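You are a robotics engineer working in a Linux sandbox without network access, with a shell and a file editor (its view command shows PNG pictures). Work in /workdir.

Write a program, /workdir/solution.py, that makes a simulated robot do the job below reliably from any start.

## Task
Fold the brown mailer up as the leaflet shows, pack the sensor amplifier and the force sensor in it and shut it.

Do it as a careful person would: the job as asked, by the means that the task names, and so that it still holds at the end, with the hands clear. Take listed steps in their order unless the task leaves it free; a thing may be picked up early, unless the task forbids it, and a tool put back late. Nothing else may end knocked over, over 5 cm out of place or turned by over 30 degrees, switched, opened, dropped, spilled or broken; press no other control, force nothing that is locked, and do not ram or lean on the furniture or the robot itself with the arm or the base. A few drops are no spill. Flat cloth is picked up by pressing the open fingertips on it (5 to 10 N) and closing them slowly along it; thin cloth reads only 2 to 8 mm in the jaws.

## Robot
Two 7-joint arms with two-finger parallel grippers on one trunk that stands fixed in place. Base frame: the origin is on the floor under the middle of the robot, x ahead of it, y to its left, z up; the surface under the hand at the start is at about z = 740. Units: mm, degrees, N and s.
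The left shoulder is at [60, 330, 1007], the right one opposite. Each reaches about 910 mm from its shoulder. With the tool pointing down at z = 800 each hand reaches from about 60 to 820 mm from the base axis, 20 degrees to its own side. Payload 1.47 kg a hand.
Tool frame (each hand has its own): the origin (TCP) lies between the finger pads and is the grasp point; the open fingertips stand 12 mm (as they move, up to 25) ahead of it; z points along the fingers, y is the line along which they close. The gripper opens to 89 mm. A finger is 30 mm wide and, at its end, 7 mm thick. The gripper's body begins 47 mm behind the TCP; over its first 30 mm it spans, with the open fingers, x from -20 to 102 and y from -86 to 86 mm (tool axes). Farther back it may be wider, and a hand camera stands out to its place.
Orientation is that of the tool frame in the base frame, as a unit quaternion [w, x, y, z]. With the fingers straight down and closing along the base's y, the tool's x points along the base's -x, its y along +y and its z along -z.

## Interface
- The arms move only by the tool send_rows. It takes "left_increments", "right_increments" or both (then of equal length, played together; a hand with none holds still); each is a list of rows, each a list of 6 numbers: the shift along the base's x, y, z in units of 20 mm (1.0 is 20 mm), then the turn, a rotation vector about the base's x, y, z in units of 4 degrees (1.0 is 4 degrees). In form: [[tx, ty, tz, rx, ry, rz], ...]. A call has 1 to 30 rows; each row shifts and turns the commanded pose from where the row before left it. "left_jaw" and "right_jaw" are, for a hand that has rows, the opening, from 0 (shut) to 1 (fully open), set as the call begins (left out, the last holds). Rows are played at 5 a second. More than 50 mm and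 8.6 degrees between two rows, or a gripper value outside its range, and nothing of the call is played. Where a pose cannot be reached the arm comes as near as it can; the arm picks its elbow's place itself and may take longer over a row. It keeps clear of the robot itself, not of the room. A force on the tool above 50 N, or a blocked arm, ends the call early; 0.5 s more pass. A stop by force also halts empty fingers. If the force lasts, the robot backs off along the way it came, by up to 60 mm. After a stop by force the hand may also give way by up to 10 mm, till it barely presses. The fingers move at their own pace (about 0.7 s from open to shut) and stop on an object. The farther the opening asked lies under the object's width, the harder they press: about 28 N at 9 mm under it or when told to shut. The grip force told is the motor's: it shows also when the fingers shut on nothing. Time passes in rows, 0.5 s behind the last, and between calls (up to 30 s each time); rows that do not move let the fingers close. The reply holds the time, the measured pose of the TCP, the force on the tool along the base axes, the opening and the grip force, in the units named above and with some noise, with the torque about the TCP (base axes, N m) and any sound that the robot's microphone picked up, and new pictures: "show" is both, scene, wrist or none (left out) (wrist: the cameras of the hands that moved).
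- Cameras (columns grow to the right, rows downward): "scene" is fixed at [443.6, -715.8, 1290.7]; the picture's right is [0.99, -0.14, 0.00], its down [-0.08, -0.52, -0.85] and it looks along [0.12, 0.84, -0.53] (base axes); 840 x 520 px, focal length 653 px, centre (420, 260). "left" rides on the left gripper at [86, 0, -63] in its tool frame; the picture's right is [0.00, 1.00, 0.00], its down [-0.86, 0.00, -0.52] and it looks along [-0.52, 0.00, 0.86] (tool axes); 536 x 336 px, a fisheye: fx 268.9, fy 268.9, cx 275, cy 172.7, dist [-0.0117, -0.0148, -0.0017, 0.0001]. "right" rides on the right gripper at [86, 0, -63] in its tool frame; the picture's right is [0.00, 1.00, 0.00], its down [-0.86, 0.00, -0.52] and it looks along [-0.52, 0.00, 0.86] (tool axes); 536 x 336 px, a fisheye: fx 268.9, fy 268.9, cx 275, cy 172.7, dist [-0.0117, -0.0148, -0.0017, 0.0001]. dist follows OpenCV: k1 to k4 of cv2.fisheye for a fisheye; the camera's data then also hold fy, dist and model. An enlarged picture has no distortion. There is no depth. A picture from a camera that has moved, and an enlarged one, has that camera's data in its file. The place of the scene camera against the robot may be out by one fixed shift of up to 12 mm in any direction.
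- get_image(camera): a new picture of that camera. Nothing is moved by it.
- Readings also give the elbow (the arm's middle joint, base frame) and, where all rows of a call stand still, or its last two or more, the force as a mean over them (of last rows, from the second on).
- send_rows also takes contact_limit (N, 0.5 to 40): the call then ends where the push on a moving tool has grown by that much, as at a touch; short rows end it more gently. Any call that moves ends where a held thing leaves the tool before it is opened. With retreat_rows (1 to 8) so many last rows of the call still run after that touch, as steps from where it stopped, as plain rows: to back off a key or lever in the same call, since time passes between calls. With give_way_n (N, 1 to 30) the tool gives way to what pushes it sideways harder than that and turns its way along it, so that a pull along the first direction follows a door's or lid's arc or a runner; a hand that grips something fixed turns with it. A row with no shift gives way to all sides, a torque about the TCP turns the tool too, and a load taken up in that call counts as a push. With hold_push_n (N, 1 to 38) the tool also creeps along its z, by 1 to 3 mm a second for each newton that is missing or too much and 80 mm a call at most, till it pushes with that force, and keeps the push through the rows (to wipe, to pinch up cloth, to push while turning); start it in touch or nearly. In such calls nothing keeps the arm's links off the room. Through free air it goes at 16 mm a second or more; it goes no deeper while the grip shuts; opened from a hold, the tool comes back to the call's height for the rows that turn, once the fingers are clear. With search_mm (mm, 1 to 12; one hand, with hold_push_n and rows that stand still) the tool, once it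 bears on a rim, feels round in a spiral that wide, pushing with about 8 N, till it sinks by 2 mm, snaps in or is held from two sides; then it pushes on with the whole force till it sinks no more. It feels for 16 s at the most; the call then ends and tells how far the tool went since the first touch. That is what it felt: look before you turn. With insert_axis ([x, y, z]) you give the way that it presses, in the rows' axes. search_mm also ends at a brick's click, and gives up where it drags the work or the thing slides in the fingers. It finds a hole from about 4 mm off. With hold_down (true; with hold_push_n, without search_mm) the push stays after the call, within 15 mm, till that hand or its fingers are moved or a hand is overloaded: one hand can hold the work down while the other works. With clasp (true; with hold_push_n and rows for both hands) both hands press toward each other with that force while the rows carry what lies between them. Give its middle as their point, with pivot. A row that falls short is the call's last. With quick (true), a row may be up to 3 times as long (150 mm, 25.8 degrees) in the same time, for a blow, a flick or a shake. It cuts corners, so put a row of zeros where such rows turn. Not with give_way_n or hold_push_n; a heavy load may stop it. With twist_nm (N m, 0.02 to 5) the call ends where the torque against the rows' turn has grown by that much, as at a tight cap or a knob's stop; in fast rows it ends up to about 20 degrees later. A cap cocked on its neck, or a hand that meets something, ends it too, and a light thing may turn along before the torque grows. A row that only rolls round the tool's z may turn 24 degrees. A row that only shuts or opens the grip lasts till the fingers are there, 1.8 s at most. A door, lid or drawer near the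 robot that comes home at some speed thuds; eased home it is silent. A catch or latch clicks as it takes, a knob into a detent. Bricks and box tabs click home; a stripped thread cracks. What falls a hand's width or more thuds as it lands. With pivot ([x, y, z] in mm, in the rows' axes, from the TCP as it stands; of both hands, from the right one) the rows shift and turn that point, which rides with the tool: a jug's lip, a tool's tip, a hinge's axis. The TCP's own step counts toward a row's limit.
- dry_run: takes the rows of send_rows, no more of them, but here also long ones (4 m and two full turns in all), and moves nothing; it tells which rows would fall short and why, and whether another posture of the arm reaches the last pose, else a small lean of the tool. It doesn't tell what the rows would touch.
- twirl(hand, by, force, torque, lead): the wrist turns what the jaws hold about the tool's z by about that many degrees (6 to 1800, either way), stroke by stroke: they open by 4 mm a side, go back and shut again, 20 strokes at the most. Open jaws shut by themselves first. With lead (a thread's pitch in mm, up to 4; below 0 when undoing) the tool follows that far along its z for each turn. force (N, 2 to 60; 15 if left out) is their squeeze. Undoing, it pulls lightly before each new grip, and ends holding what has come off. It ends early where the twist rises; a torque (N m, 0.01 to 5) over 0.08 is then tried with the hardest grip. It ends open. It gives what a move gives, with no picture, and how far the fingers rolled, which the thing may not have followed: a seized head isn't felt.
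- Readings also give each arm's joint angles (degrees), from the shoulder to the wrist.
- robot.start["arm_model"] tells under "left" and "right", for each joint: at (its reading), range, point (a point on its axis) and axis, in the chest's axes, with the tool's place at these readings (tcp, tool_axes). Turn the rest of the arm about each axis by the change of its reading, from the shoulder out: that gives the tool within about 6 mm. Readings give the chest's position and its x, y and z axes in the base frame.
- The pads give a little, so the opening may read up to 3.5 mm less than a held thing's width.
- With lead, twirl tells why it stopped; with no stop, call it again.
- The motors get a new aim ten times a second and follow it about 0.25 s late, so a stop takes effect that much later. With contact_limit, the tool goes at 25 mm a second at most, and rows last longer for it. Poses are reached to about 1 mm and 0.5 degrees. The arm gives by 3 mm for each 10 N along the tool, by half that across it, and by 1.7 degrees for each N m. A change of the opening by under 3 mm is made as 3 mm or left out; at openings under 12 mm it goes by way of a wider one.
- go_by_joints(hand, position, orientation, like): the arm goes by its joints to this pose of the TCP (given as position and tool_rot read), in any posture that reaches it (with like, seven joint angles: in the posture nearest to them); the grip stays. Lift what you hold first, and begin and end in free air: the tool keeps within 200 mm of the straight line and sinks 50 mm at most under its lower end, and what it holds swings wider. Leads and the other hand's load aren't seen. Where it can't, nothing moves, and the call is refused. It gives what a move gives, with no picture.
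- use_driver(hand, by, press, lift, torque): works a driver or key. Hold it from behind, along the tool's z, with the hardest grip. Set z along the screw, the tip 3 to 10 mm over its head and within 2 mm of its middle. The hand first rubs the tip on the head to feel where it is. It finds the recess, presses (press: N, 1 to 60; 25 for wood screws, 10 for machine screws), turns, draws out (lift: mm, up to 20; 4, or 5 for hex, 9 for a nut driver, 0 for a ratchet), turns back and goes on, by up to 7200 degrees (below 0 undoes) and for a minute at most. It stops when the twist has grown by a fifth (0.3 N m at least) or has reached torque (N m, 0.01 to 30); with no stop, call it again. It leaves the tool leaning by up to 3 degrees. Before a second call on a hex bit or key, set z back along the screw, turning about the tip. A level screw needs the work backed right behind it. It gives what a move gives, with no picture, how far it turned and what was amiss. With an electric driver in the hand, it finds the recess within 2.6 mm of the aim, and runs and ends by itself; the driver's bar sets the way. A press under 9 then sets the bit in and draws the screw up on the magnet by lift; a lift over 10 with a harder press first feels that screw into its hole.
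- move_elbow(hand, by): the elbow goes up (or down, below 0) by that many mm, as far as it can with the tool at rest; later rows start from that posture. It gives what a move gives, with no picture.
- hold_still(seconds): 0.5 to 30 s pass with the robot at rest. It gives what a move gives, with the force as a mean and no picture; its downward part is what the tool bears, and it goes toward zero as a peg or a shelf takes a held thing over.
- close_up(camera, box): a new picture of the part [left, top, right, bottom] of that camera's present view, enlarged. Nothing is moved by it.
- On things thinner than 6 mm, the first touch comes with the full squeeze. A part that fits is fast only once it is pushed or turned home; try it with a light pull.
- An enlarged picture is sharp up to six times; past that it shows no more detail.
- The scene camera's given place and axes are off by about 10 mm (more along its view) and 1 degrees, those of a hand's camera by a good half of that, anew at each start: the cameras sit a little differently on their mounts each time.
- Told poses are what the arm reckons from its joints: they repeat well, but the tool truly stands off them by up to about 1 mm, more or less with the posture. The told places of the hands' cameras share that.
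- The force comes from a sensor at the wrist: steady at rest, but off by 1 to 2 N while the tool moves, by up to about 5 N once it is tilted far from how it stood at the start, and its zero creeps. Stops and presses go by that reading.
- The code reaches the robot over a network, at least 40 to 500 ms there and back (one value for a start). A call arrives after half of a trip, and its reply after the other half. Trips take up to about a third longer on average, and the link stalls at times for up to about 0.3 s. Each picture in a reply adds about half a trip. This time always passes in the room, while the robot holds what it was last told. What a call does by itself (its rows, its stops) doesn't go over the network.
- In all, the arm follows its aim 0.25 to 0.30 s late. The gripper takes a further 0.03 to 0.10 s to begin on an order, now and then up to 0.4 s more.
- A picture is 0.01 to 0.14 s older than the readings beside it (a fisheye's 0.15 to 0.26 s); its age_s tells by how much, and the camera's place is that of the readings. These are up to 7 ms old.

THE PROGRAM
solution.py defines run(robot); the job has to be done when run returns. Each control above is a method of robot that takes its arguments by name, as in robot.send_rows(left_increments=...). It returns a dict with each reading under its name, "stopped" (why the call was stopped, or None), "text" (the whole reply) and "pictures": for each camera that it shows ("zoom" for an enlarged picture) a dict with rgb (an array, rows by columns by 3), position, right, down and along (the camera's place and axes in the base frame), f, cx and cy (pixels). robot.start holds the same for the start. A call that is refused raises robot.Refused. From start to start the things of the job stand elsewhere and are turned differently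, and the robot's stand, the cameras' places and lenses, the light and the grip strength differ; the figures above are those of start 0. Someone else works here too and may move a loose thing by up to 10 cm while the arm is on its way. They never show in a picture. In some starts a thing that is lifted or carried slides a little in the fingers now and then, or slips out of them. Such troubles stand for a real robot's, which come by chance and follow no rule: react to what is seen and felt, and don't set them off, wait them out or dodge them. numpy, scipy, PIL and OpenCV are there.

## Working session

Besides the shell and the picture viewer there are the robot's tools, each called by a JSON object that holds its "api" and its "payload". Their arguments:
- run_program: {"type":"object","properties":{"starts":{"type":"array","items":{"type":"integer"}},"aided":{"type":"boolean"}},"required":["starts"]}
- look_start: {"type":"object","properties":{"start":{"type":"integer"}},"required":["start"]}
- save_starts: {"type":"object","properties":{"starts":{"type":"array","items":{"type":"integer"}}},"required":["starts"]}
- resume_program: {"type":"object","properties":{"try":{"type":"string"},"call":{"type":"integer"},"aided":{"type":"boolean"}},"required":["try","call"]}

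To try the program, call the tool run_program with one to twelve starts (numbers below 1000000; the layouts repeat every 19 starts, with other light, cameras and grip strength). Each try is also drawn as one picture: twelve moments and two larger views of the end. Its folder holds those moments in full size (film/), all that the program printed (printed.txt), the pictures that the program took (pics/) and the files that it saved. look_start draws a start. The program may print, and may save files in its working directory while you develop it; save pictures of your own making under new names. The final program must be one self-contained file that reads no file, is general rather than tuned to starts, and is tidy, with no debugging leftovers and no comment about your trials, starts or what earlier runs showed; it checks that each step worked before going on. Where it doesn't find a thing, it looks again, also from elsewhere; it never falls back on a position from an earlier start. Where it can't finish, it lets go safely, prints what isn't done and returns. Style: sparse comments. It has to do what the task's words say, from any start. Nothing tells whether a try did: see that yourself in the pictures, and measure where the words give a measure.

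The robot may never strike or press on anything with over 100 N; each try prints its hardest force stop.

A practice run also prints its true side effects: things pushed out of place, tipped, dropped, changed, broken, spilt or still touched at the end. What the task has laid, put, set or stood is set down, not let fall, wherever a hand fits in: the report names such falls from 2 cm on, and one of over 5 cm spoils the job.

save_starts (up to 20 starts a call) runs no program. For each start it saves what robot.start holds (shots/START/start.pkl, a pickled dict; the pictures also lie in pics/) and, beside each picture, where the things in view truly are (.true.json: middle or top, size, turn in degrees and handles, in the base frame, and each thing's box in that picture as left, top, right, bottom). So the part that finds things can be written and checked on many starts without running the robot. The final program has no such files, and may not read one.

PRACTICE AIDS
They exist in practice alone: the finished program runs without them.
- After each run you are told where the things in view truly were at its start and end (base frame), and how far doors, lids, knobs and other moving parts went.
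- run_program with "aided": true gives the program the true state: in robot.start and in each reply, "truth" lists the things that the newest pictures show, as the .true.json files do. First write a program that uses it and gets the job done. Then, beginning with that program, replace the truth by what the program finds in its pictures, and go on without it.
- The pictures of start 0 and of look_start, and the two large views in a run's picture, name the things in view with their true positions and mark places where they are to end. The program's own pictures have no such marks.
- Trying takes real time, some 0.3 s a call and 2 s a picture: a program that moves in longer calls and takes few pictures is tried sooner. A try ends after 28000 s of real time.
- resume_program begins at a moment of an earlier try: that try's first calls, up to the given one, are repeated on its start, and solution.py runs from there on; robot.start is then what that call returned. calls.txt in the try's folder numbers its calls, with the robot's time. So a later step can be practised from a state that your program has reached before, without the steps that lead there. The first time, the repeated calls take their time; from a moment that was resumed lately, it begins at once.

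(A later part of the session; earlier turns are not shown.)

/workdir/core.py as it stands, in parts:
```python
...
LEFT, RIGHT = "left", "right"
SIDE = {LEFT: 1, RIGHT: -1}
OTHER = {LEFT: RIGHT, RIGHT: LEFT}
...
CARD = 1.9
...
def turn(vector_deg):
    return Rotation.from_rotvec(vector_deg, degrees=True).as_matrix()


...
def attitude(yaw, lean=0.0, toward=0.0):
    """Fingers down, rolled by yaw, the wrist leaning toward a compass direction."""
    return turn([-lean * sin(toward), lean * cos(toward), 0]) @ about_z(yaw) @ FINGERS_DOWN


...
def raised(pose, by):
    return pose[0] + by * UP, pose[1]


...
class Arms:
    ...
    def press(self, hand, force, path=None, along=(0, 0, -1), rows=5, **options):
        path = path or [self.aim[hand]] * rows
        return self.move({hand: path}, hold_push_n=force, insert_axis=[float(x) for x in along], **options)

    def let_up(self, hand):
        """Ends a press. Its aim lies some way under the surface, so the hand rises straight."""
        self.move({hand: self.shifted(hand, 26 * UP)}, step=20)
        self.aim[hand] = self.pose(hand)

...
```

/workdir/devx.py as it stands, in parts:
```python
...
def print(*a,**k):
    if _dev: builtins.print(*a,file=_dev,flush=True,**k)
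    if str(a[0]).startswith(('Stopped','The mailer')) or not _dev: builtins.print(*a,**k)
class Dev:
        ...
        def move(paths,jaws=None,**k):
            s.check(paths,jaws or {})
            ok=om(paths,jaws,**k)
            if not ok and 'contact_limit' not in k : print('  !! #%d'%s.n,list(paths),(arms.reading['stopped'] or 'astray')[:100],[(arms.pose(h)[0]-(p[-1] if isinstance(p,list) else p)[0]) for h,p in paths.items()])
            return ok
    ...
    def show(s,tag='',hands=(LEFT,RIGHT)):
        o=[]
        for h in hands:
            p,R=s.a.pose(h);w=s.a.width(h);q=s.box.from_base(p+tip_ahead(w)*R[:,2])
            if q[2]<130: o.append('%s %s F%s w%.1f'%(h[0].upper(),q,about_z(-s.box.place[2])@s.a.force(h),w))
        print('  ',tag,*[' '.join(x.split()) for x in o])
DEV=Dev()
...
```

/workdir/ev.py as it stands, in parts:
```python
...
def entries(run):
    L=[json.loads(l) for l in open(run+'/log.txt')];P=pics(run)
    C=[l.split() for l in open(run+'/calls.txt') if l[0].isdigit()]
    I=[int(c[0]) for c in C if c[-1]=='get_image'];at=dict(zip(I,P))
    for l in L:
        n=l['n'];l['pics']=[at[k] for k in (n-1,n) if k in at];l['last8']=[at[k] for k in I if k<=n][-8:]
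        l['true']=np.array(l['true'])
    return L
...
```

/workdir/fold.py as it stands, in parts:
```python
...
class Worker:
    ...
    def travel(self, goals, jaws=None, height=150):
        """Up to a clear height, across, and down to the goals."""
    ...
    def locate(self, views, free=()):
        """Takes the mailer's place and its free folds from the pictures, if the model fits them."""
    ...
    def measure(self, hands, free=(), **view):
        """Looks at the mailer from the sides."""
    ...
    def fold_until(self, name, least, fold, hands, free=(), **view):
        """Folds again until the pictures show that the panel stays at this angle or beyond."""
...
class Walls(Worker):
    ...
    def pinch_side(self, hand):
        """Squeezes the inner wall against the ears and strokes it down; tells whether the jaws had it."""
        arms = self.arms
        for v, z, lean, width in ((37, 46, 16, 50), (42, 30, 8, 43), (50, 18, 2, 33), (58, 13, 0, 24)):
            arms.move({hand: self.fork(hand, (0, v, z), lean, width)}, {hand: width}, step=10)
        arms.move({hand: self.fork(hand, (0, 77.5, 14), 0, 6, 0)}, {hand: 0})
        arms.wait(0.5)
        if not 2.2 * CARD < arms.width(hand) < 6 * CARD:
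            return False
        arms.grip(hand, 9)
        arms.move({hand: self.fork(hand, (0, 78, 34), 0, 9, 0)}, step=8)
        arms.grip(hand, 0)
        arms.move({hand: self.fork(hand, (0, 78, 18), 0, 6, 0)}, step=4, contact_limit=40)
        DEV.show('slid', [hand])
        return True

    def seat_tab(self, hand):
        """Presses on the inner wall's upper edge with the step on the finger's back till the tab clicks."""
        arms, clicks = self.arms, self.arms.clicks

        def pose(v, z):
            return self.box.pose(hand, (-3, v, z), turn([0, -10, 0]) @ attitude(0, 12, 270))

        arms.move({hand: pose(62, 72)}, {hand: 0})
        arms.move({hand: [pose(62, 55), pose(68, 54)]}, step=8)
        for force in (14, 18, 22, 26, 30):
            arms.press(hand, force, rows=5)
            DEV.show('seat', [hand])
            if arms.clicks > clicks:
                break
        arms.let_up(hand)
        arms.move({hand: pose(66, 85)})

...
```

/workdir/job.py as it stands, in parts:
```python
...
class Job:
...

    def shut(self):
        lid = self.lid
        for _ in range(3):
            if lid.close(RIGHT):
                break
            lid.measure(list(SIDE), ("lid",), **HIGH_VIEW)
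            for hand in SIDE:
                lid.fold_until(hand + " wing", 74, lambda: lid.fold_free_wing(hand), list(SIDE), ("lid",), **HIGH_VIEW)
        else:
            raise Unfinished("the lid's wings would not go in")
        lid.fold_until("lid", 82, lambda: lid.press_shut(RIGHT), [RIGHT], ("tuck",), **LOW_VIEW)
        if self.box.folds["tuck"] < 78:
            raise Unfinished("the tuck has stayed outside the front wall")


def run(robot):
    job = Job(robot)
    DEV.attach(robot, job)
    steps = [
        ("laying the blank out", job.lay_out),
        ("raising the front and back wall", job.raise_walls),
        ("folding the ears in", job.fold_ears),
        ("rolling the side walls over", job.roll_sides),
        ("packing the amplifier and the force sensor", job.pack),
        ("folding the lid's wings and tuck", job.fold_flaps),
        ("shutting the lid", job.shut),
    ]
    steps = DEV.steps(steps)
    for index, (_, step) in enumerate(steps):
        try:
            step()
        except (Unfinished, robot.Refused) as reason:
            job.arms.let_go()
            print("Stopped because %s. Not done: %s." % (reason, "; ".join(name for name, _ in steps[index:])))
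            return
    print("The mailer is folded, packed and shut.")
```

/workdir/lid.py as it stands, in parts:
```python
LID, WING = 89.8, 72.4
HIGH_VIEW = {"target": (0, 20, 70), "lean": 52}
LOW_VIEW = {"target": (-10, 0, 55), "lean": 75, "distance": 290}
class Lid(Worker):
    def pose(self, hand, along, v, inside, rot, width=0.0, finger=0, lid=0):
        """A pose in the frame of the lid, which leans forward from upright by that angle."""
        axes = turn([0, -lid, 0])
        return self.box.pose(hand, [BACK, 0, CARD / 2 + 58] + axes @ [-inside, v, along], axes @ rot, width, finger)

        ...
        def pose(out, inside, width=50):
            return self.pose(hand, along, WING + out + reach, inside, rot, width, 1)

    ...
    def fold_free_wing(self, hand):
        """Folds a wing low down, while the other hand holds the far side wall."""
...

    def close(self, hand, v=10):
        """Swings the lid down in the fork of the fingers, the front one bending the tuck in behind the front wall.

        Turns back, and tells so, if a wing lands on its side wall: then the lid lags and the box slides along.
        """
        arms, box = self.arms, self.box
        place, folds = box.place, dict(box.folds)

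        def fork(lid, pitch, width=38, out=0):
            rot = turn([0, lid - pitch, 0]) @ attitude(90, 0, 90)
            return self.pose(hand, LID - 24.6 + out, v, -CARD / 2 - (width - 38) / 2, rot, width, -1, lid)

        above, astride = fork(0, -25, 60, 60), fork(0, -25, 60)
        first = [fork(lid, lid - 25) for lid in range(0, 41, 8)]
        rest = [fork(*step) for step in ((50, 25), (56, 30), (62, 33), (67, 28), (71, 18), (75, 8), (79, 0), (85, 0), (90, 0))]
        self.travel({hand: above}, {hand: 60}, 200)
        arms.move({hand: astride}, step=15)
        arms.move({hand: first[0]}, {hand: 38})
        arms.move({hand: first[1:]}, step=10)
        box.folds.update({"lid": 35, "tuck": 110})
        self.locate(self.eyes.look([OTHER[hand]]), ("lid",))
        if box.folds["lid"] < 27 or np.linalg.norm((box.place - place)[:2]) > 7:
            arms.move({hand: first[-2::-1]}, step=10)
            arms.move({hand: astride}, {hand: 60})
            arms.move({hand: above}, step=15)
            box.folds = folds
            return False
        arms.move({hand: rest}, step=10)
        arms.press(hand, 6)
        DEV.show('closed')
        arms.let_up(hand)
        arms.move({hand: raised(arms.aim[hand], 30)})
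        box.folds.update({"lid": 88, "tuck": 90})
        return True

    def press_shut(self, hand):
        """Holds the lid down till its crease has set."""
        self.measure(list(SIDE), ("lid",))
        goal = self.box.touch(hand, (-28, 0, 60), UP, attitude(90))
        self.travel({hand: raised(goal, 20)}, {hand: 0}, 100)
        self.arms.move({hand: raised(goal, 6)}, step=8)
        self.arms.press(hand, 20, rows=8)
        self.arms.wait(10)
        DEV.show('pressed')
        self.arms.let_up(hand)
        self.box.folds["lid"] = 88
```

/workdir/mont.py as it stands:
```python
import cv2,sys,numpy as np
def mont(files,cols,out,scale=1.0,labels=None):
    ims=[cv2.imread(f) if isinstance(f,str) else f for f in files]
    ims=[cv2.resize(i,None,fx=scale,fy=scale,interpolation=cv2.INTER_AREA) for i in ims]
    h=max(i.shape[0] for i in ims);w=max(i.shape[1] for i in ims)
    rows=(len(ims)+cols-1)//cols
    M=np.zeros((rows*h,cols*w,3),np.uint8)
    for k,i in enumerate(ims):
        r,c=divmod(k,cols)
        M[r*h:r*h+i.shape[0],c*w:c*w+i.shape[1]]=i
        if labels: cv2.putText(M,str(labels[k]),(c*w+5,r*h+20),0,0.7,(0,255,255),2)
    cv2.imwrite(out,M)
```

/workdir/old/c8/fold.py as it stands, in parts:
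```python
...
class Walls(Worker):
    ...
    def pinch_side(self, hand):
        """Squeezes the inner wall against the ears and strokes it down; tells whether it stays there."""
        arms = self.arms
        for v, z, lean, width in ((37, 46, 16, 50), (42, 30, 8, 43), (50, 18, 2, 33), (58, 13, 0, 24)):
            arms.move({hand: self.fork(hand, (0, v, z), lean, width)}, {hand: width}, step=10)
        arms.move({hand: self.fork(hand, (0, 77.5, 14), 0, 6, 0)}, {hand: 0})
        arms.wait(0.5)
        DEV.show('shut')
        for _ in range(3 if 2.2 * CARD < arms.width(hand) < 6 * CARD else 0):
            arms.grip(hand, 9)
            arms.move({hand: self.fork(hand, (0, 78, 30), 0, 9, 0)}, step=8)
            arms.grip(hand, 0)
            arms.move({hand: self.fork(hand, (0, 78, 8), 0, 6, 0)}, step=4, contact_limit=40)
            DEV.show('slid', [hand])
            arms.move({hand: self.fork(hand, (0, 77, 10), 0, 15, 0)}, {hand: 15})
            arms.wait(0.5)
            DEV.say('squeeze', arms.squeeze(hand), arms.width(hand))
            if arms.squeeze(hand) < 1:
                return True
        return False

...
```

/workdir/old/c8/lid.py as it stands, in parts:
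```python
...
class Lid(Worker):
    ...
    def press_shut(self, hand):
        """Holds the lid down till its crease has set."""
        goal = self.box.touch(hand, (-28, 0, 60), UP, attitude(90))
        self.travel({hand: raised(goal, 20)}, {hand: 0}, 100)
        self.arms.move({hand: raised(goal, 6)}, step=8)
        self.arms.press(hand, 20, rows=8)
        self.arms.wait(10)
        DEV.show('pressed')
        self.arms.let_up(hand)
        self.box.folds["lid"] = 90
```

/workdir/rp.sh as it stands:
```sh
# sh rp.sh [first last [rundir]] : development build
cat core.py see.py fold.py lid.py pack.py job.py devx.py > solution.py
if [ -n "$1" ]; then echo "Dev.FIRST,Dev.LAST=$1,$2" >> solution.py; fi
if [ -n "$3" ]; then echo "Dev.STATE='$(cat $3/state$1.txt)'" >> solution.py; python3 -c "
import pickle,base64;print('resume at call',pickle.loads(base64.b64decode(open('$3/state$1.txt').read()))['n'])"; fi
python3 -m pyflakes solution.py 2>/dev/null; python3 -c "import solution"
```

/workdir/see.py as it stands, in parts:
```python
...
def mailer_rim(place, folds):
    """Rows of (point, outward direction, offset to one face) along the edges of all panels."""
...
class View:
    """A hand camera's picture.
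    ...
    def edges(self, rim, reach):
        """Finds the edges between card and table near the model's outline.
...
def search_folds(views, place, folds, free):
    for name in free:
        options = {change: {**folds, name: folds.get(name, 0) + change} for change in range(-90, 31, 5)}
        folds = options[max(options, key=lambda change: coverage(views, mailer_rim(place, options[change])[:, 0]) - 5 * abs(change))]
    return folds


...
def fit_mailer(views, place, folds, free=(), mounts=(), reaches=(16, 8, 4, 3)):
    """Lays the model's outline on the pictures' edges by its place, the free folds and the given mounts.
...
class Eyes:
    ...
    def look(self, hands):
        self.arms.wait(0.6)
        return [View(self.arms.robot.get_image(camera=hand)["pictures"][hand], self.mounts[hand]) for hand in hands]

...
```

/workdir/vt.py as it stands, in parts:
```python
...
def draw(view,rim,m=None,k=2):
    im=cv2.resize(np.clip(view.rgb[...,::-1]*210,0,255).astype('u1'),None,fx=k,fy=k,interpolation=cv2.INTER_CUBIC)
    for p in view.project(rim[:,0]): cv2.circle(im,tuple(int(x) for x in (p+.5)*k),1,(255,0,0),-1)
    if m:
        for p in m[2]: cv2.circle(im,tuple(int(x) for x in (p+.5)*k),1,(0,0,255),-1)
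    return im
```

```bash
cd /workdir && for k in 33 20 3 28 32; do echo "--- $k"; sed -n '/== 5/,$p' runs/055_start$k/dev.txt | cut -c1-170 ; done; grep -h "passed its limit" runs/055*/dev.txt | cut -c1-90
```

```text
--- 33
== 5 fold_flaps #329 t640 gap 999 slack 69
#333 [464.6 -54.4  -1.6] err [-0.  -0.4  0.3] q1.06 back 90 lid -1
#351 [465.5 -55.1  -1.1] err [ 0.4 -0.8  0.7] q1.12 left wing 90/88 lid 1/0
     Rwing 0
#360 [465.6 -54.4  -1.5] err [ 0.7 -0.8  0.5] q1.17 tuck 77/73 lid 1/0
     Lwing 88
#382 [465.5 -54.9  -1.3] err [ 0.5 -0.2 -0.1] q1.00 right wing 94/88 lid -1
     tuck 73
== 6 shut #382 t743 gap 64 slack 101
#388 [456.1 -56.1  -1.6] err [-1.8 -1.2 -0.4] q0.87 lid 33/32
     Rwing 88 back 91 tuck 115
#395 [468.  -55.6  -0.3] err [ 0.3 -0.3 -0.1] q1.03 lid 11
     tuck 73
#415 [467.9 -55.8  -0.2] err [ 0.3 -0.8 -0. ] q1.03 left wing 82/92 lid 10
#435 [468.3 -55.9   0.2] err [0.3 0.1 0.2] q1.05 right wing 81/91 lid 10
     Lwing 92
#441 [465.6 -56.8  -1.2] err [-2.1 -0.7 -1. ] q0.96 lid 36/36
     Rwing 91 tuck 107
  #442 row 12 (right hand): the force on the tool passed its limit at 51 N (the readings are from after th
Stopped because a hand ran into something. Not done: shutting the lid.
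--- 20
== 5 fold_flaps #304 t522 gap 999 slack 153
#308 [ 472.5 -113.1    0.2] err [ 1.5 -0.1 -0.1] q0.99 back 90 lid -1
#326 [ 473.7 -113.3    0.4] err [ 1.8 -0.2  0.4] q1.02 left wing 88/87 lid 1/0
#335 [ 473.5 -113.3    0.6] err [ 1.6 -0.2  0.6] q1.06 tuck 75/73 lid 1/0
     Lwing 87
#357 [ 473.4 -113.2    0.5] err [ 1.4 -0.2 -0.4] q1.07 right wing 88/89 lid -1
     tuck 73
== 6 shut #357 t614 gap 64 slack 70
    other folds [('lid', 35, 52)] [85.9 82.2]
#363 [ 469.3 -114.9   -0.3] err [-0.7 -0.9 -0.3] q0.86 lid 35/35
     Rwing 89 back 91 tuck 112
   closed R [-31.4 -8.5 56.4] F[ 0.6 -1.4 6.2] w38.1
#371 [ 468.8 -113.1    0.1] err [ 0.1 -0.1 -0.1] q0.82 lid 96
     Lwing 89
   pressed R [-24.4 1.8 55.9] F[-1.2 -1.9 19.8] w0.0
#379 [ 472.2 -109.6    1.2] err [0.5 1.4 0.2] q0.90 lid 85 tuck 90
The mailer is folded, packed and shut.
--- 3
== 5 fold_flaps #296 t512 gap 999 slack 24
#300 [470.  -57.1   0.1] err [1.  0.9 0.1] q1.00 back 90 lid -1
#318 [471.7 -57.6   0.3] err [1.7 0.5 0.3] q1.00 left wing 89/88 lid 1/0
     Rwing 0
#327 [472.1 -57.4   0.3] err [1.3 0.5 0.5] q1.03 tuck 76/73 lid 1/0
     Lwing 88
#349 [472.3 -56.9   0.5] err [1.3 0.7 0.1] q1.03 right wing 91/88 lid -1
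     tuck 73
== 6 shut #349 t602 gap 64 slack 98
#355 [469.1 -58.5  -0.1] err [-0.8 -0.4 -0.1] q0.87 lid 35/35
     Rwing 88 back 91 tuck 111
   closed R [-33.3 -8.3 56.7] F[-0.3 -0.7 4.4] w39.3
#363 [468.5 -57.2   0.6] err [-0.2  0.8  0.4] q0.81 lid 92
   pressed R [-26.7 1.6 55.8] F[-4. -5.2 19.3] w0.0
#371 [470.  -54.3   1.1] err [-0.   2.   0.8] q0.89 lid 85 tuck 90
The mailer is folded, packed and shut.
--- 28
== 5 fold_flaps #461 t796 gap 100 slack 95
#465 [ 468.5 -116.3    1.2] err [0.2 0.  0.1] q0.99 back 90 lid -1
#483 [ 469.5 -116.7    1.2] err [ 0.6 -0.4  0.4] q1.04 left wing 88/88 lid 1/0
     Rwing 0
#492 [ 469.5 -116.5    1.3] err [ 1.4 -0.2  0.2] q1.02 tuck 76/74 lid 1/0
     Lwing 88
#514 [ 469.3 -116.7    1.5] err [0.6 0.3 0.5] q1.02 right wing 85/89 lid -1
     tuck 74
== 6 shut #514 t893 gap 64 slack 73
#520 [ 466.1 -118.2    1.1] err [-0.8 -0.1 -0.6] q0.89 lid 35/34
     Rwing 89 back 91 tuck 110
   closed R [-34. -8.8 57. ] F[-1.2 0.3 3.5] w38.1
#528 [ 465.1 -117.8    2. ] err [-0.6  0.2  0.1] q0.83 lid 93
   pressed R [-27.3 1.2 55.9] F[-4.7 -2.3 19.5] w0.0
#536 [ 465.9 -115.8    2.6] err [-0.4  1.2  0.7] q0.90 lid 85 tuck 90
The mailer is folded, packed and shut.
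--- 32
== 5 fold_flaps #423 t736 gap 999 slack 156
#427 [465.3 -59.4  -1. ] err [0.6 0.6 0. ] q1.00 back 90 lid -0
#445 [466.3 -60.3  -0.4] err [1.3 0.  0.5] q1.03 left wing 90/88 lid 1/0
     Rwing 0
#454 [467.1 -60.2  -0.6] err [ 1.2 -0.1  0.5] q1.07 tuck 73/72 lid 1/0
     Lwing 88
#476 [467.5 -59.8  -0.2] err [0.5 0.5 0.1] q1.03 right wing 85/88 lid -1
     tuck 72
== 6 shut #476 t834 gap 64 slack 100
#482 [464.  -61.6  -1.1] err [-0.9 -0.5 -0.4] q0.89 lid 36/35
     Rwing 88 back 91 tuck 110
   closed R [-33.5 -9.1 56.3] F[-0.1 -1.1 4.8] w38.1
#490 [463.2 -61.1  -0.1] err [-0.4  0.2  0.1] q0.83 lid 103
   pressed R [-26.6 1.4 55.8] F[-5.3 -5. 19.4] w0.0
#498 [464.  -58.8   0.4] err [-0.6  1.8  0.6] q0.89 lid 86 tuck 90
The mailer is folded, packed and shut.
  #442 row 12 (right hand): the force on the tool passed its limit at 51 N (the readings a
  #296 row 2 (right hand): the force on the tool passed its limit at 61 N (the readings ar
  #332 row 2 (right hand): the force on the tool passed its limit at 57 N (the readings ar
  #333 row 2 (right hand): the force on the tool passed its limit at 50 N (the readings ar
```

```bash
cd /workdir && ls runs/055_start33/film runs/055_start33/pics | tail -32 | tr '\n' ' '; tail -12 runs/055_start33/calls.txt; python3 - <<'EOF'
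import glob
from mont import mont
f=sorted(glob.glob('runs/055_start33/pics/*.png'))
g=sorted(glob.glob('runs/055_start3/pics/*.png'))
sel=[f[-8],f[-1],g[-4]]+sorted(glob.glob('runs/055_start33/film/*.png'))[-1:]
mont(sel,2,'v/a.png',1.3,[x.split('/')[1]+x.split('/')[-1] for x in sel])
EOF
```

```text
375_left.json 375_left.png 376_right.json 376_right.png 379_left.json 379_left.png 380_right.json 380_right.png 399_left.json 399_left.png 408_left.json 408_left.png 430_left.json 430_left.png 431_right.json 431_right.png 438_left.json 438_left.png 444_left.json 444_left.png 445_right.json 445_right.png 465_left.json 465_left.png 466_right.json 466_right.png 486_left.json 486_left.png 487_right.json 487_right.png 493_left.json 493_left.png 435 849.4 s get_image
436 852.5 s send_rows
437 854.4 s send_rows
438 856.0 s send_rows
439 858.9 s send_rows
440 860.3 s hold_still
441 860.6 s get_image
442 864.5 s send_rows
443 865.8 s send_rows
444 867.2 s send_rows
445 868.5 s send_rows
446 869.9 s send_rows
```

View /workdir/v/a.png

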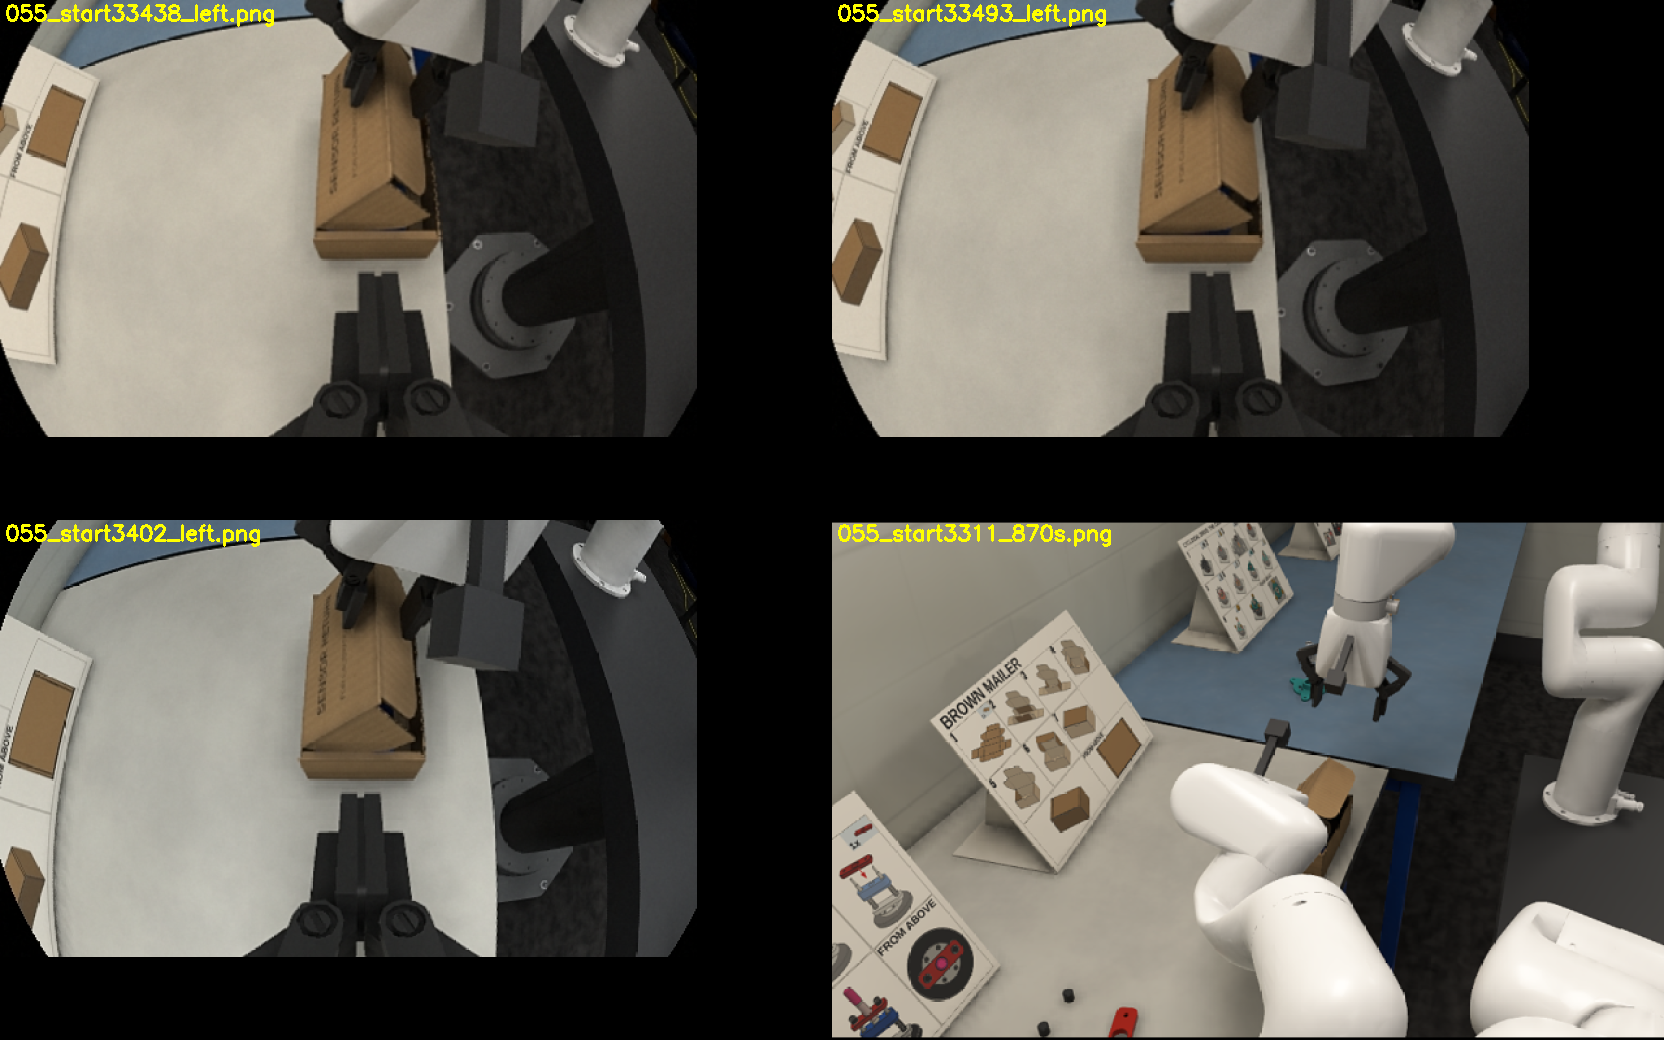

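```bash
cd /workdir && python3 - <<'EOF'
def sub(f,a,b):
    s=open(f).read(); assert s.count(a)==1,(f,a,s.count(a)); open(f,'w').write(s.replace(a,b))
sub('fold.py','(0, 78, 34), 0, 9, 0)','(0, 78, 31), 0, 9, 0)')
sub('fold.py','''(0, 78, 18), 0, 6, 0)}, step=4, contact_limit=40)
        DEV.show('slid', [hand])
''','''(0, 78, 8), 0, 6, 0)}, step=4, contact_limit=40)
        DEV.show('slid', [hand])
        # Take the load off first, or the hand would drop on the floor as it opens.
        arms.press(hand, 3, rows=4)
        DEV.show('eased', [hand])
''')
sub('fold.py','for force in (14, 18, 22, 26, 30):','for force in (14, 20, 26, 32, 37):')
s=open('lid.py').read()
i=s.index('    def close(');j=s.index('    def press_shut')
s=s[:i]+'''    def close(self, hand, v=10):
        """Swings the lid down in the fork of the fingers, the front one bending the tuck in behind the front wall."""
        arms, box = self.arms, self.box
        folds = dict(box.folds)
        start = np.clip(folds["lid"], 0, 38)

        def fork(lid, askew=25, width=28, out=0):
            rot = turn([0, askew, 0]) @ attitude(90, 0, 90)
            return self.pose(hand, LID - 24.6 + out, v, -CARD / 2 - max(0, width - 38) / 2, rot, width, -1, lid)

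        above, astride = fork(start, width=60, out=60), fork(start, width=60)
        wings_in = [fork(lid) for lid in np.linspace(start, 40, 6)]
        tuck_in = [fork(50), fork(56), fork(62, 29), fork(67, 39)]
        down = [fork(lid, askew, 38) for lid, askew in ((71, 53), (75, 67), (79, 79), (85, 85), (90, 90))]
        self.travel({hand: above}, {hand: 60}, 200)
        arms.move({hand: astride}, step=15)
        arms.move({hand: fork(start, width=38)}, {hand: 38})
        arms.move({hand: wings_in}, {hand: 28}, step=10)
        # A wing that has landed on its wall holds the lid back, and the box slides along instead.
        box.folds.update({"lid": 35, "tuck": 120})
        self.locate(self.eyes.look([OTHER[hand]]), ("lid",))
        caught = box.folds["lid"] < 28
        if not caught and arms.move({hand: tuck_in}, step=10, contact_limit=10) and arms.move({hand: down[:3]}, {hand: 38}, step=10, contact_limit=10):
            DEV.show('tucked')
            arms.move({hand: down[3:]}, step=10)
            arms.press(hand, 6)
            DEV.show('closed')
            arms.let_up(hand)
            arms.move({hand: raised(arms.aim[hand], 30)})
            box.folds.update({"back": 91, "lid": 88, "tuck": 90})
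            return
        arms.move({hand: wings_in[::-1]}, step=10)
        arms.move({hand: astride}, {hand: 60})
        arms.move({hand: above}, step=15)
        box.folds = {**folds, "lid": 8 if caught else 25}
        for side in SIDE if caught else ():
            self.measure(list(SIDE), ("lid",), **HIGH_VIEW)
            self.fold_free_wing(side)

'''+s[j:]
s=s.replace('''        self.measure(list(SIDE), ("lid",))
        goal = self.box.touch''','''        goal = self.box.touch''').replace('''self.box.folds["lid"] = 88
''','''self.box.folds["lid"] = 90
''')
open('lid.py','w').write(s)
s=open('job.py').read()
i=s.index('    def shut(self):');j=s.index('def run(robot)')
s=s[:i]+'''    def shut(self):
        lid = self.lid
        lid.fold_until("lid", 70, lambda: lid.close(RIGHT), list(SIDE), **HIGH_VIEW)
        lid.fold_until("lid", 78, lambda: lid.press_shut(RIGHT), [RIGHT], **LOW_VIEW)


'''+s[j:]
open('job.py','w').write(s)
EOF
cat > t14.py <<'EOF'
from ev import *
ims=[]
for k in (3,20,28,32):
    l=entries('runs/055_start%d'%k)[-1];M={h:np.array(m) for h,m in l['mounts'].items()}
    V=[View(p,M[p['hand']]) for p in l['pics']]
    for back,lid in ((88.5,88),(91,90),(91,75)):
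        f={**l['prior'][1],'back':back,'lid':lid}
        r=fit_mailer(V,np.array(l['prior'][0]),f,('lid',),reaches=(12,6,3,3));print(k,back,lid,r[0]-l['true'],round(r[1]['lid'],1),round(r[2],2),search_folds(V,r[0],r[1],('lid',))['lid'])
        if lid==90 and k<21: rim=mailer_rim(r[0],r[1]);ims.append(draw(V[0],rim,V[0].edges(rim,3),3)[150:700,450:1200])
cv2.imwrite('v/a.png',np.hstack(ims))
EOF
python3 t14.py; sh rp.sh
```

```text
3 88.5 88 [-1.25  1.26  1.76] 86.8 0.79 91.77751828990836
3 91 90 [0.54 2.07 0.3 ] 91.2 0.94 91.22332602636075
3 91 75 [0.74 2.23 0.17] 84.6 0.95 89.56775270478515
20 88.5 88 [-0.63  0.69  1.18] 86.7 0.81 86.72212652167366
20 91 90 [ 1.23  1.69 -0.34] 85.2 0.96 85.1962515735246
20 91 75 [ 1.33  1.8  -0.42] 84.6 0.98 84.62567045530741
28 88.5 88 [-1.72  0.55  1.71] 86.4 0.8 86.40336856104423
28 91 90 [0.12 1.33 0.16] 90.2 0.98 90.23739784901717
28 91 75 [0.26 1.54 0.07] 84.4 0.99 84.37239581505347
32 88.5 88 [-1.79  1.35  1.49] 87.0 0.79 92.00787618925612
32 91 90 [-0.03  2.02  0.01] 90.2 0.9 90.16761451170208
32 91 75 [ 0.31  2.25 -0.13] 85.1 0.96 85.06586619322661
```

View /workdir/v/a.png

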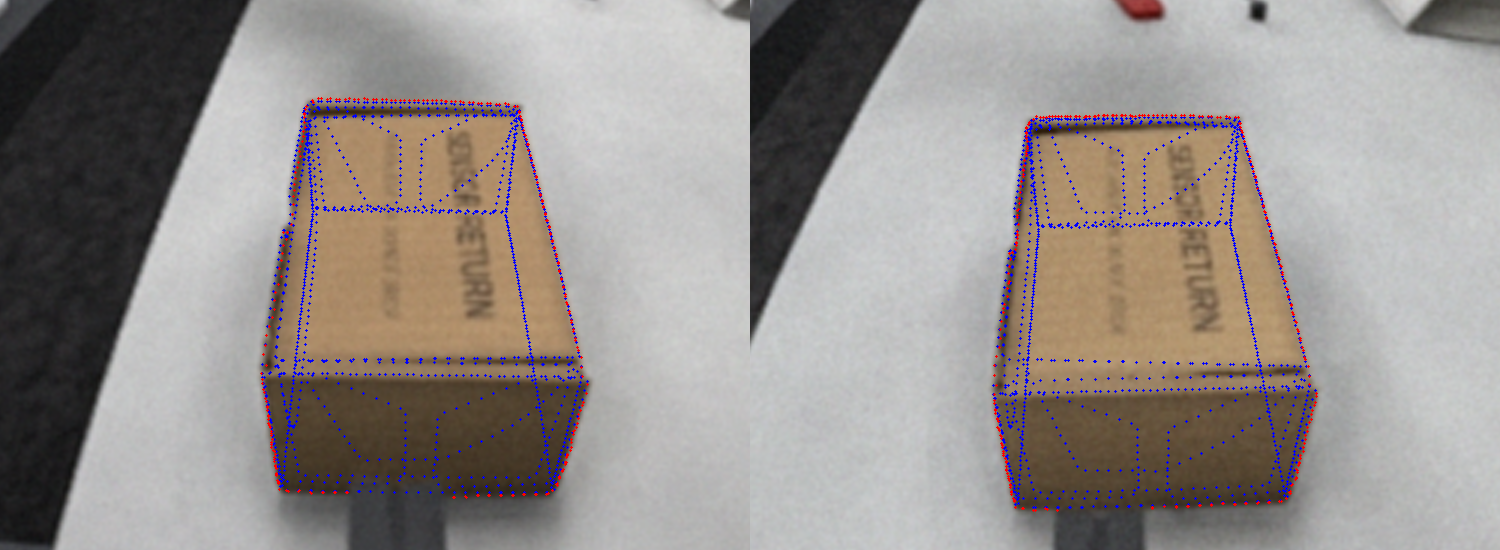

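```bash
cd /workdir && sed -i 's/"lid", 78, lambda/"lid", 80, lambda/' job.py && sh rp.sh
```

```text
(no output)
```

{"api": "run_program", "payload": {"starts": [30,31,33,34,35,36,37,38,42,44], "aided": true}}

```text
start 30: the program ran to its end; ended at 698 s after 388 calls; force stops 0; side effects: none; picture: runs/056_start30/film.png
truly, at the start (base frame, mm): brown mailer middle [491.0, -58.0, 741.0], turned -91.0 degrees; sensor amplifier middle [613.0, 186.0, 748.0], turned 150.0 degrees; brown mailer inside top [495.0, -58.0, 742.0], turned -91.0 degrees; force sensor middle [622.0, -273.0, 749.0], turned -30.0 degrees; brown mailer left inner wall middle [494.0, 114.0, 741.0], turned to -0.0 degrees (shut 90.0, open 0.0); brown mailer left wall top middle [493.0, 83.0, 741.0], turned to -0.0 degrees (shut 90.0, open 0.0); brown mailer left outer wall middle [493.0, 52.0, 741.0], turned to -0.0 degrees (shut 90.0, open 0.0); brown mailer left front ear middle [419.0, 41.0, 741.0], turned to -0.0 degrees (shut 90.0, open 0.0); brown mailer left back ear middle [566.0, 39.0, 741.0], turned to 0.0 degrees (shut 90.0, open 0.0); brown mailer left lid wing middle [642.0, 33.0, 741.0], turned to 0.0 degrees (shut 90.0, open 0.0); brown mailer front wall middle [416.0, -57.0, 741.0], turned to 0.0 degrees (shut 90.0, open 0.0); brown mailer back wall middle [566.0, -59.0, 741.0], turned to -0.0 degrees (shut 90.0, open 0.0); brown mailer lid middle [640.0, -61.0, 741.0], turned to -0.0 degrees (shut 90.0, open 0.0); red bridge middle [528.0, 380.0, 745.0], turned -75.0 degrees; end cap middle [623.0, 350.0, 747.0], turned -90.0 degrees; lobed disc middle [543.0, -694.0, 745.0], turned -70.0 degrees
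truly, at the end (base frame, mm): brown mailer right wall top middle [458.0, -134.0, 799.0], turned to 88.6 degrees (shut 90.0, open 0.0); brown mailer right outer wall middle [458.0, -136.0, 770.0], turned to 89.5 degrees (shut 90.0, open 0.0); brown mailer right lid wing middle [459.0, -128.0, 775.0], turned to 89.0 degrees (shut 90.0, open 0.0); brown mailer right inner wall middle [458.0, -131.0, 771.0], turned to 90.7 degrees (shut 90.0, open 0.0); brown mailer left wall top middle [464.0, 23.0, 799.0], turned to 94.1 degrees (shut 90.0, open 0.0); brown mailer left lid wing middle [464.0, 17.0, 775.0], turned to 89.0 degrees (shut 90.0, open 0.0); brown mailer left outer wall middle [464.0, 25.0, 770.0], turned to 89.6 degrees (shut 90.0, open 0.0); brown mailer left inner wall middle [464.0, 20.0, 770.0], turned to 85.2 degrees (shut 90.0, open 0.0); brown mailer lid middle [461.0, -56.0, 797.0], turned to 91.5 degrees (shut 90.0, open 0.0); brown mailer front wall middle [415.0, -54.0, 769.0], turned to 89.2 degrees (shut 90.0, open 0.0); brown mailer back wall middle [506.0, -57.0, 770.0], turned to 91.2 degrees (shut 90.0, open 0.0); red bridge middle [528.0, 380.0, 745.0], turned -75.0 degrees; end cap middle [623.0, 350.0, 747.0], turned -90.0 degrees; drive cover middle [598.0, -579.0, 749.0], turned -115.0 degrees
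truly, parts that move: brown mailer left inner wall turns from 90 (shut) to 0 (open) degrees: -0 at the start, -0 to 106.7 on the way, 85.2 at the end; brown mailer left wall top turns from 90 (shut) to 0 (open) degrees: -0 at the start, -0 to 103.3 on the way, 94.1 at the end; brown mailer left outer wall turns from 90 (shut) to 0 (open) degrees: -0 at the start, -2.8 to 90.4 on the way, 89.6 at the end; brown mailer left front ear turns from 90 (shut) to 0 (open) degrees: -0 at the start, -4.5 to 145.2 on the way, 89.4 at the end; brown mailer left back ear turns from 90 (shut) to 0 (open) degrees: 0 at the start, -0.6 to 144.7 on the way, 89.4 at the end; brown mailer left lid wing turns from 90 (shut) to 0 (open) degrees: 0 at the start, -0.3 to 150.8 on the way, 89 at the end; brown mailer front wall turns from 90 (shut) to 0 (open) degrees: 0 at the start, -33.1 to 141.6 on the way, 89.2 at the end; brown mailer back wall turns from 90 (shut) to 0 (open) degrees: -0 at the start, -0 to 91.3 on the way, 91.2 at the end
The mailer is folded, packed and shut.

start 31: the program ran to its end; ended at 785 s after 441 calls; force stops 0; side effects: none; picture: runs/056_start31/film.png
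truly, at the start (base frame, mm): brown mailer middle [432.0, -19.0, 741.0], turned -77.0 degrees; sensor amplifier middle [646.0, 254.0, 748.0], turned 34.0 degrees; brown mailer inside top [436.0, -18.0, 742.0], turned -77.0 degrees; force sensor middle [668.0, -140.0, 749.0], turned -80.0 degrees; brown mailer right inner wall middle [471.0, -186.0, 741.0], turned to -0.0 degrees (shut 90.0, open 0.0); brown mailer right wall top middle [464.0, -156.0, 741.0], turned to -0.0 degrees (shut 90.0, open 0.0); brown mailer right outer wall middle [457.0, -126.0, 741.0], turned to -0.0 degrees (shut 90.0, open 0.0); brown mailer right back ear middle [525.0, -98.0, 741.0], turned to 0.0 degrees (shut 90.0, open 0.0); brown mailer right front ear middle [383.0, -131.0, 741.0], turned to -0.0 degrees (shut 90.0, open 0.0); brown mailer right lid wing middle [599.0, -76.0, 741.0], turned to 0.0 degrees (shut 90.0, open 0.0); brown mailer left inner wall middle [392.0, 149.0, 741.0], turned to -0.0 degrees (shut 90.0, open 0.0); brown mailer left wall top middle [399.0, 119.0, 741.0], turned to -0.0 degrees (shut 90.0, open 0.0); brown mailer back wall middle [505.0, -2.0, 741.0], turned to -0.0 degrees (shut 90.0, open 0.0); brown mailer front wall middle [359.0, -36.0, 741.0], turned to 0.0 degrees (shut 90.0, open 0.0); brown mailer left back ear middle [481.0, 94.0, 741.0], turned to 0.0 degrees (shut 90.0, open 0.0); brown mailer left lid wing middle [556.0, 107.0, 741.0], turned to 0.0 degrees (shut 90.0, open 0.0)
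truly, at the end (base frame, mm): brown mailer right wall top middle [469.0, -134.0, 799.0], turned to 89.5 degrees (shut 90.0, open 0.0); brown mailer right outer wall middle [469.0, -137.0, 770.0], turned to 89.5 degrees (shut 90.0, open 0.0); brown mailer right lid wing middle [470.0, -128.0, 775.0], turned to 89.9 degrees (shut 90.0, open 0.0); brown mailer right inner wall middle [469.0, -132.0, 771.0], turned to 89.7 degrees (shut 90.0, open 0.0); brown mailer left wall top middle [465.0, 23.0, 799.0], turned to 94.6 degrees (shut 90.0, open 0.0); brown mailer left lid wing middle [466.0, 17.0, 775.0], turned to 89.0 degrees (shut 90.0, open 0.0); brown mailer left outer wall middle [465.0, 25.0, 770.0], turned to 89.6 degrees (shut 90.0, open 0.0); brown mailer left inner wall middle [465.0, 20.0, 770.0], turned to 84.7 degrees (shut 90.0, open 0.0); brown mailer lid middle [467.0, -56.0, 797.0], turned to 91.4 degrees (shut 90.0, open 0.0); brown mailer front wall middle [421.0, -57.0, 769.0], turned to 89.1 degrees (shut 90.0, open 0.0); brown mailer back wall middle [513.0, -55.0, 770.0], turned to 91.3 degrees (shut 90.0, open 0.0); drive cover middle [548.0, -479.0, 749.0], turned -115.0 degrees; lobed disc middle [493.0, -594.0, 745.0], turned -70.0 degrees; output flange middle [583.0, -600.0, 767.0], turned -90.0 degrees; mailer leaflet middle [840.0, 128.0, 873.0], turned -83.0 degrees; red bridge middle [478.0, 480.0, 745.0], turned -75.0 degrees
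truly, parts that move: brown mailer right inner wall turns from 90 (shut) to 0 (open) degrees: -0 at the start, -0 to 108.6 on the way, 89.7 at the end; brown mailer right wall top turns from 90 (shut) to 0 (open) degrees: -0 at the start, -0 to 89.8 on the way, 89.5 at the end; brown mailer right outer wall turns from 90 (shut) to 0 (open) degrees: -0 at the start, -3.3 to 90.5 on the way, 89.5 at the end; brown mailer right back ear turns from 90 (shut) to 0 (open) degrees: 0 at the start, 0 to 142.9 on the way, 89.4 at the end; brown mailer right front ear turns from 90 (shut) to 0 (open) degrees: -0 at the start, -4 to 143.8 on the way, 89.4 at the end; brown mailer right lid wing turns from 90 (shut) to 0 (open) degrees: 0 at the start, -0.5 to 154 on the way, 89.9 at the end; brown mailer left inner wall turns from 90 (shut) to 0 (open) degrees: -0 at the start, -0 to 106.7 on the way, 84.7 at the end; brown mailer left wall top turns from 90 (shut) to 0 (open) degrees: -0 at the start, -0 to 103.8 on the way, 94.6 at the end
The mailer is folded, packed and shut.

start 33: the program ran to its end; ended at 753 s after 384 calls; force stops 0; side effects: none; picture: runs/056_start33/film.png
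truly, at the start (base frame, mm): brown mailer middle [519.0, 22.0, 741.0], turned -115.0 degrees; sensor amplifier middle [659.0, 177.0, 750.0], turned -135.0 degrees; brown mailer inside top [522.0, 20.0, 742.0], turned -115.0 degrees; force sensor middle [761.0, -186.0, 749.0], turned 150.0 degrees; lobed disc middle [593.0, -694.0, 745.0], turned -70.0 degrees; brass cam middle [582.0, -777.0, 751.0], turned -117.0 degrees; brown mailer left front ear middle [493.0, 141.0, 741.0], turned to -0.0 degrees (shut 90.0, open 0.0); brown mailer front wall middle [451.0, 53.0, 741.0], turned to -0.0 degrees (shut 90.0, open 0.0); drive cover middle [648.0, -579.0, 749.0], turned -115.0 degrees; output flange middle [683.0, -700.0, 767.0], turned -90.0 degrees; brown mailer left outer wall middle [565.0, 122.0, 741.0], turned to -0.0 degrees (shut 90.0, open 0.0); brown mailer left wall top middle [578.0, 150.0, 741.0], turned to -0.0 degrees (shut 90.0, open 0.0); cam bearing middle [653.0, -775.0, 745.0], turned -90.0 degrees; brown mailer left inner wall middle [591.0, 178.0, 741.0], turned to -0.0 degrees (shut 90.0, open 0.0); drive housing middle [623.0, -900.0, 783.0], turned -90.0 degrees; red bridge middle [578.0, 380.0, 745.0], turned -75.0 degrees
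truly, at the end (base frame, mm): brown mailer right wall top middle [460.0, -133.0, 799.0], turned to 86.0 degrees (shut 90.0, open 0.0); brown mailer right outer wall middle [460.0, -135.0, 770.0], turned to 89.5 degrees (shut 90.0, open 0.0); brown mailer right inner wall middle [460.0, -130.0, 771.0], turned to 93.2 degrees (shut 90.0, open 0.0); brown mailer right lid wing middle [461.0, -126.0, 775.0], turned to 91.1 degrees (shut 90.0, open 0.0); brown mailer left wall top middle [461.0, 25.0, 799.0], turned to 93.9 degrees (shut 90.0, open 0.0); brown mailer left lid wing middle [461.0, 19.0, 775.0], turned to 89.0 degrees (shut 90.0, open 0.0); brown mailer left outer wall middle [461.0, 27.0, 770.0], turned to 89.6 degrees (shut 90.0, open 0.0); brown mailer left inner wall middle [461.0, 22.0, 770.0], turned to 85.3 degrees (shut 90.0, open 0.0); brown mailer lid middle [460.0, -54.0, 797.0], turned to 91.5 degrees (shut 90.0, open 0.0); brown mailer front wall middle [414.0, -54.0, 769.0], turned to 89.2 degrees (shut 90.0, open 0.0); brown mailer back wall middle [506.0, -54.0, 770.0], turned to 91.2 degrees (shut 90.0, open 0.0); red bridge middle [578.0, 380.0, 745.0], turned -75.0 degrees; end cap middle [673.0, 350.0, 747.0], turned -90.0 degrees; drive cover middle [648.0, -579.0, 749.0], turned -115.0 degrees; end cap middle [673.0, 405.0, 747.0], turned -90.0 degrees
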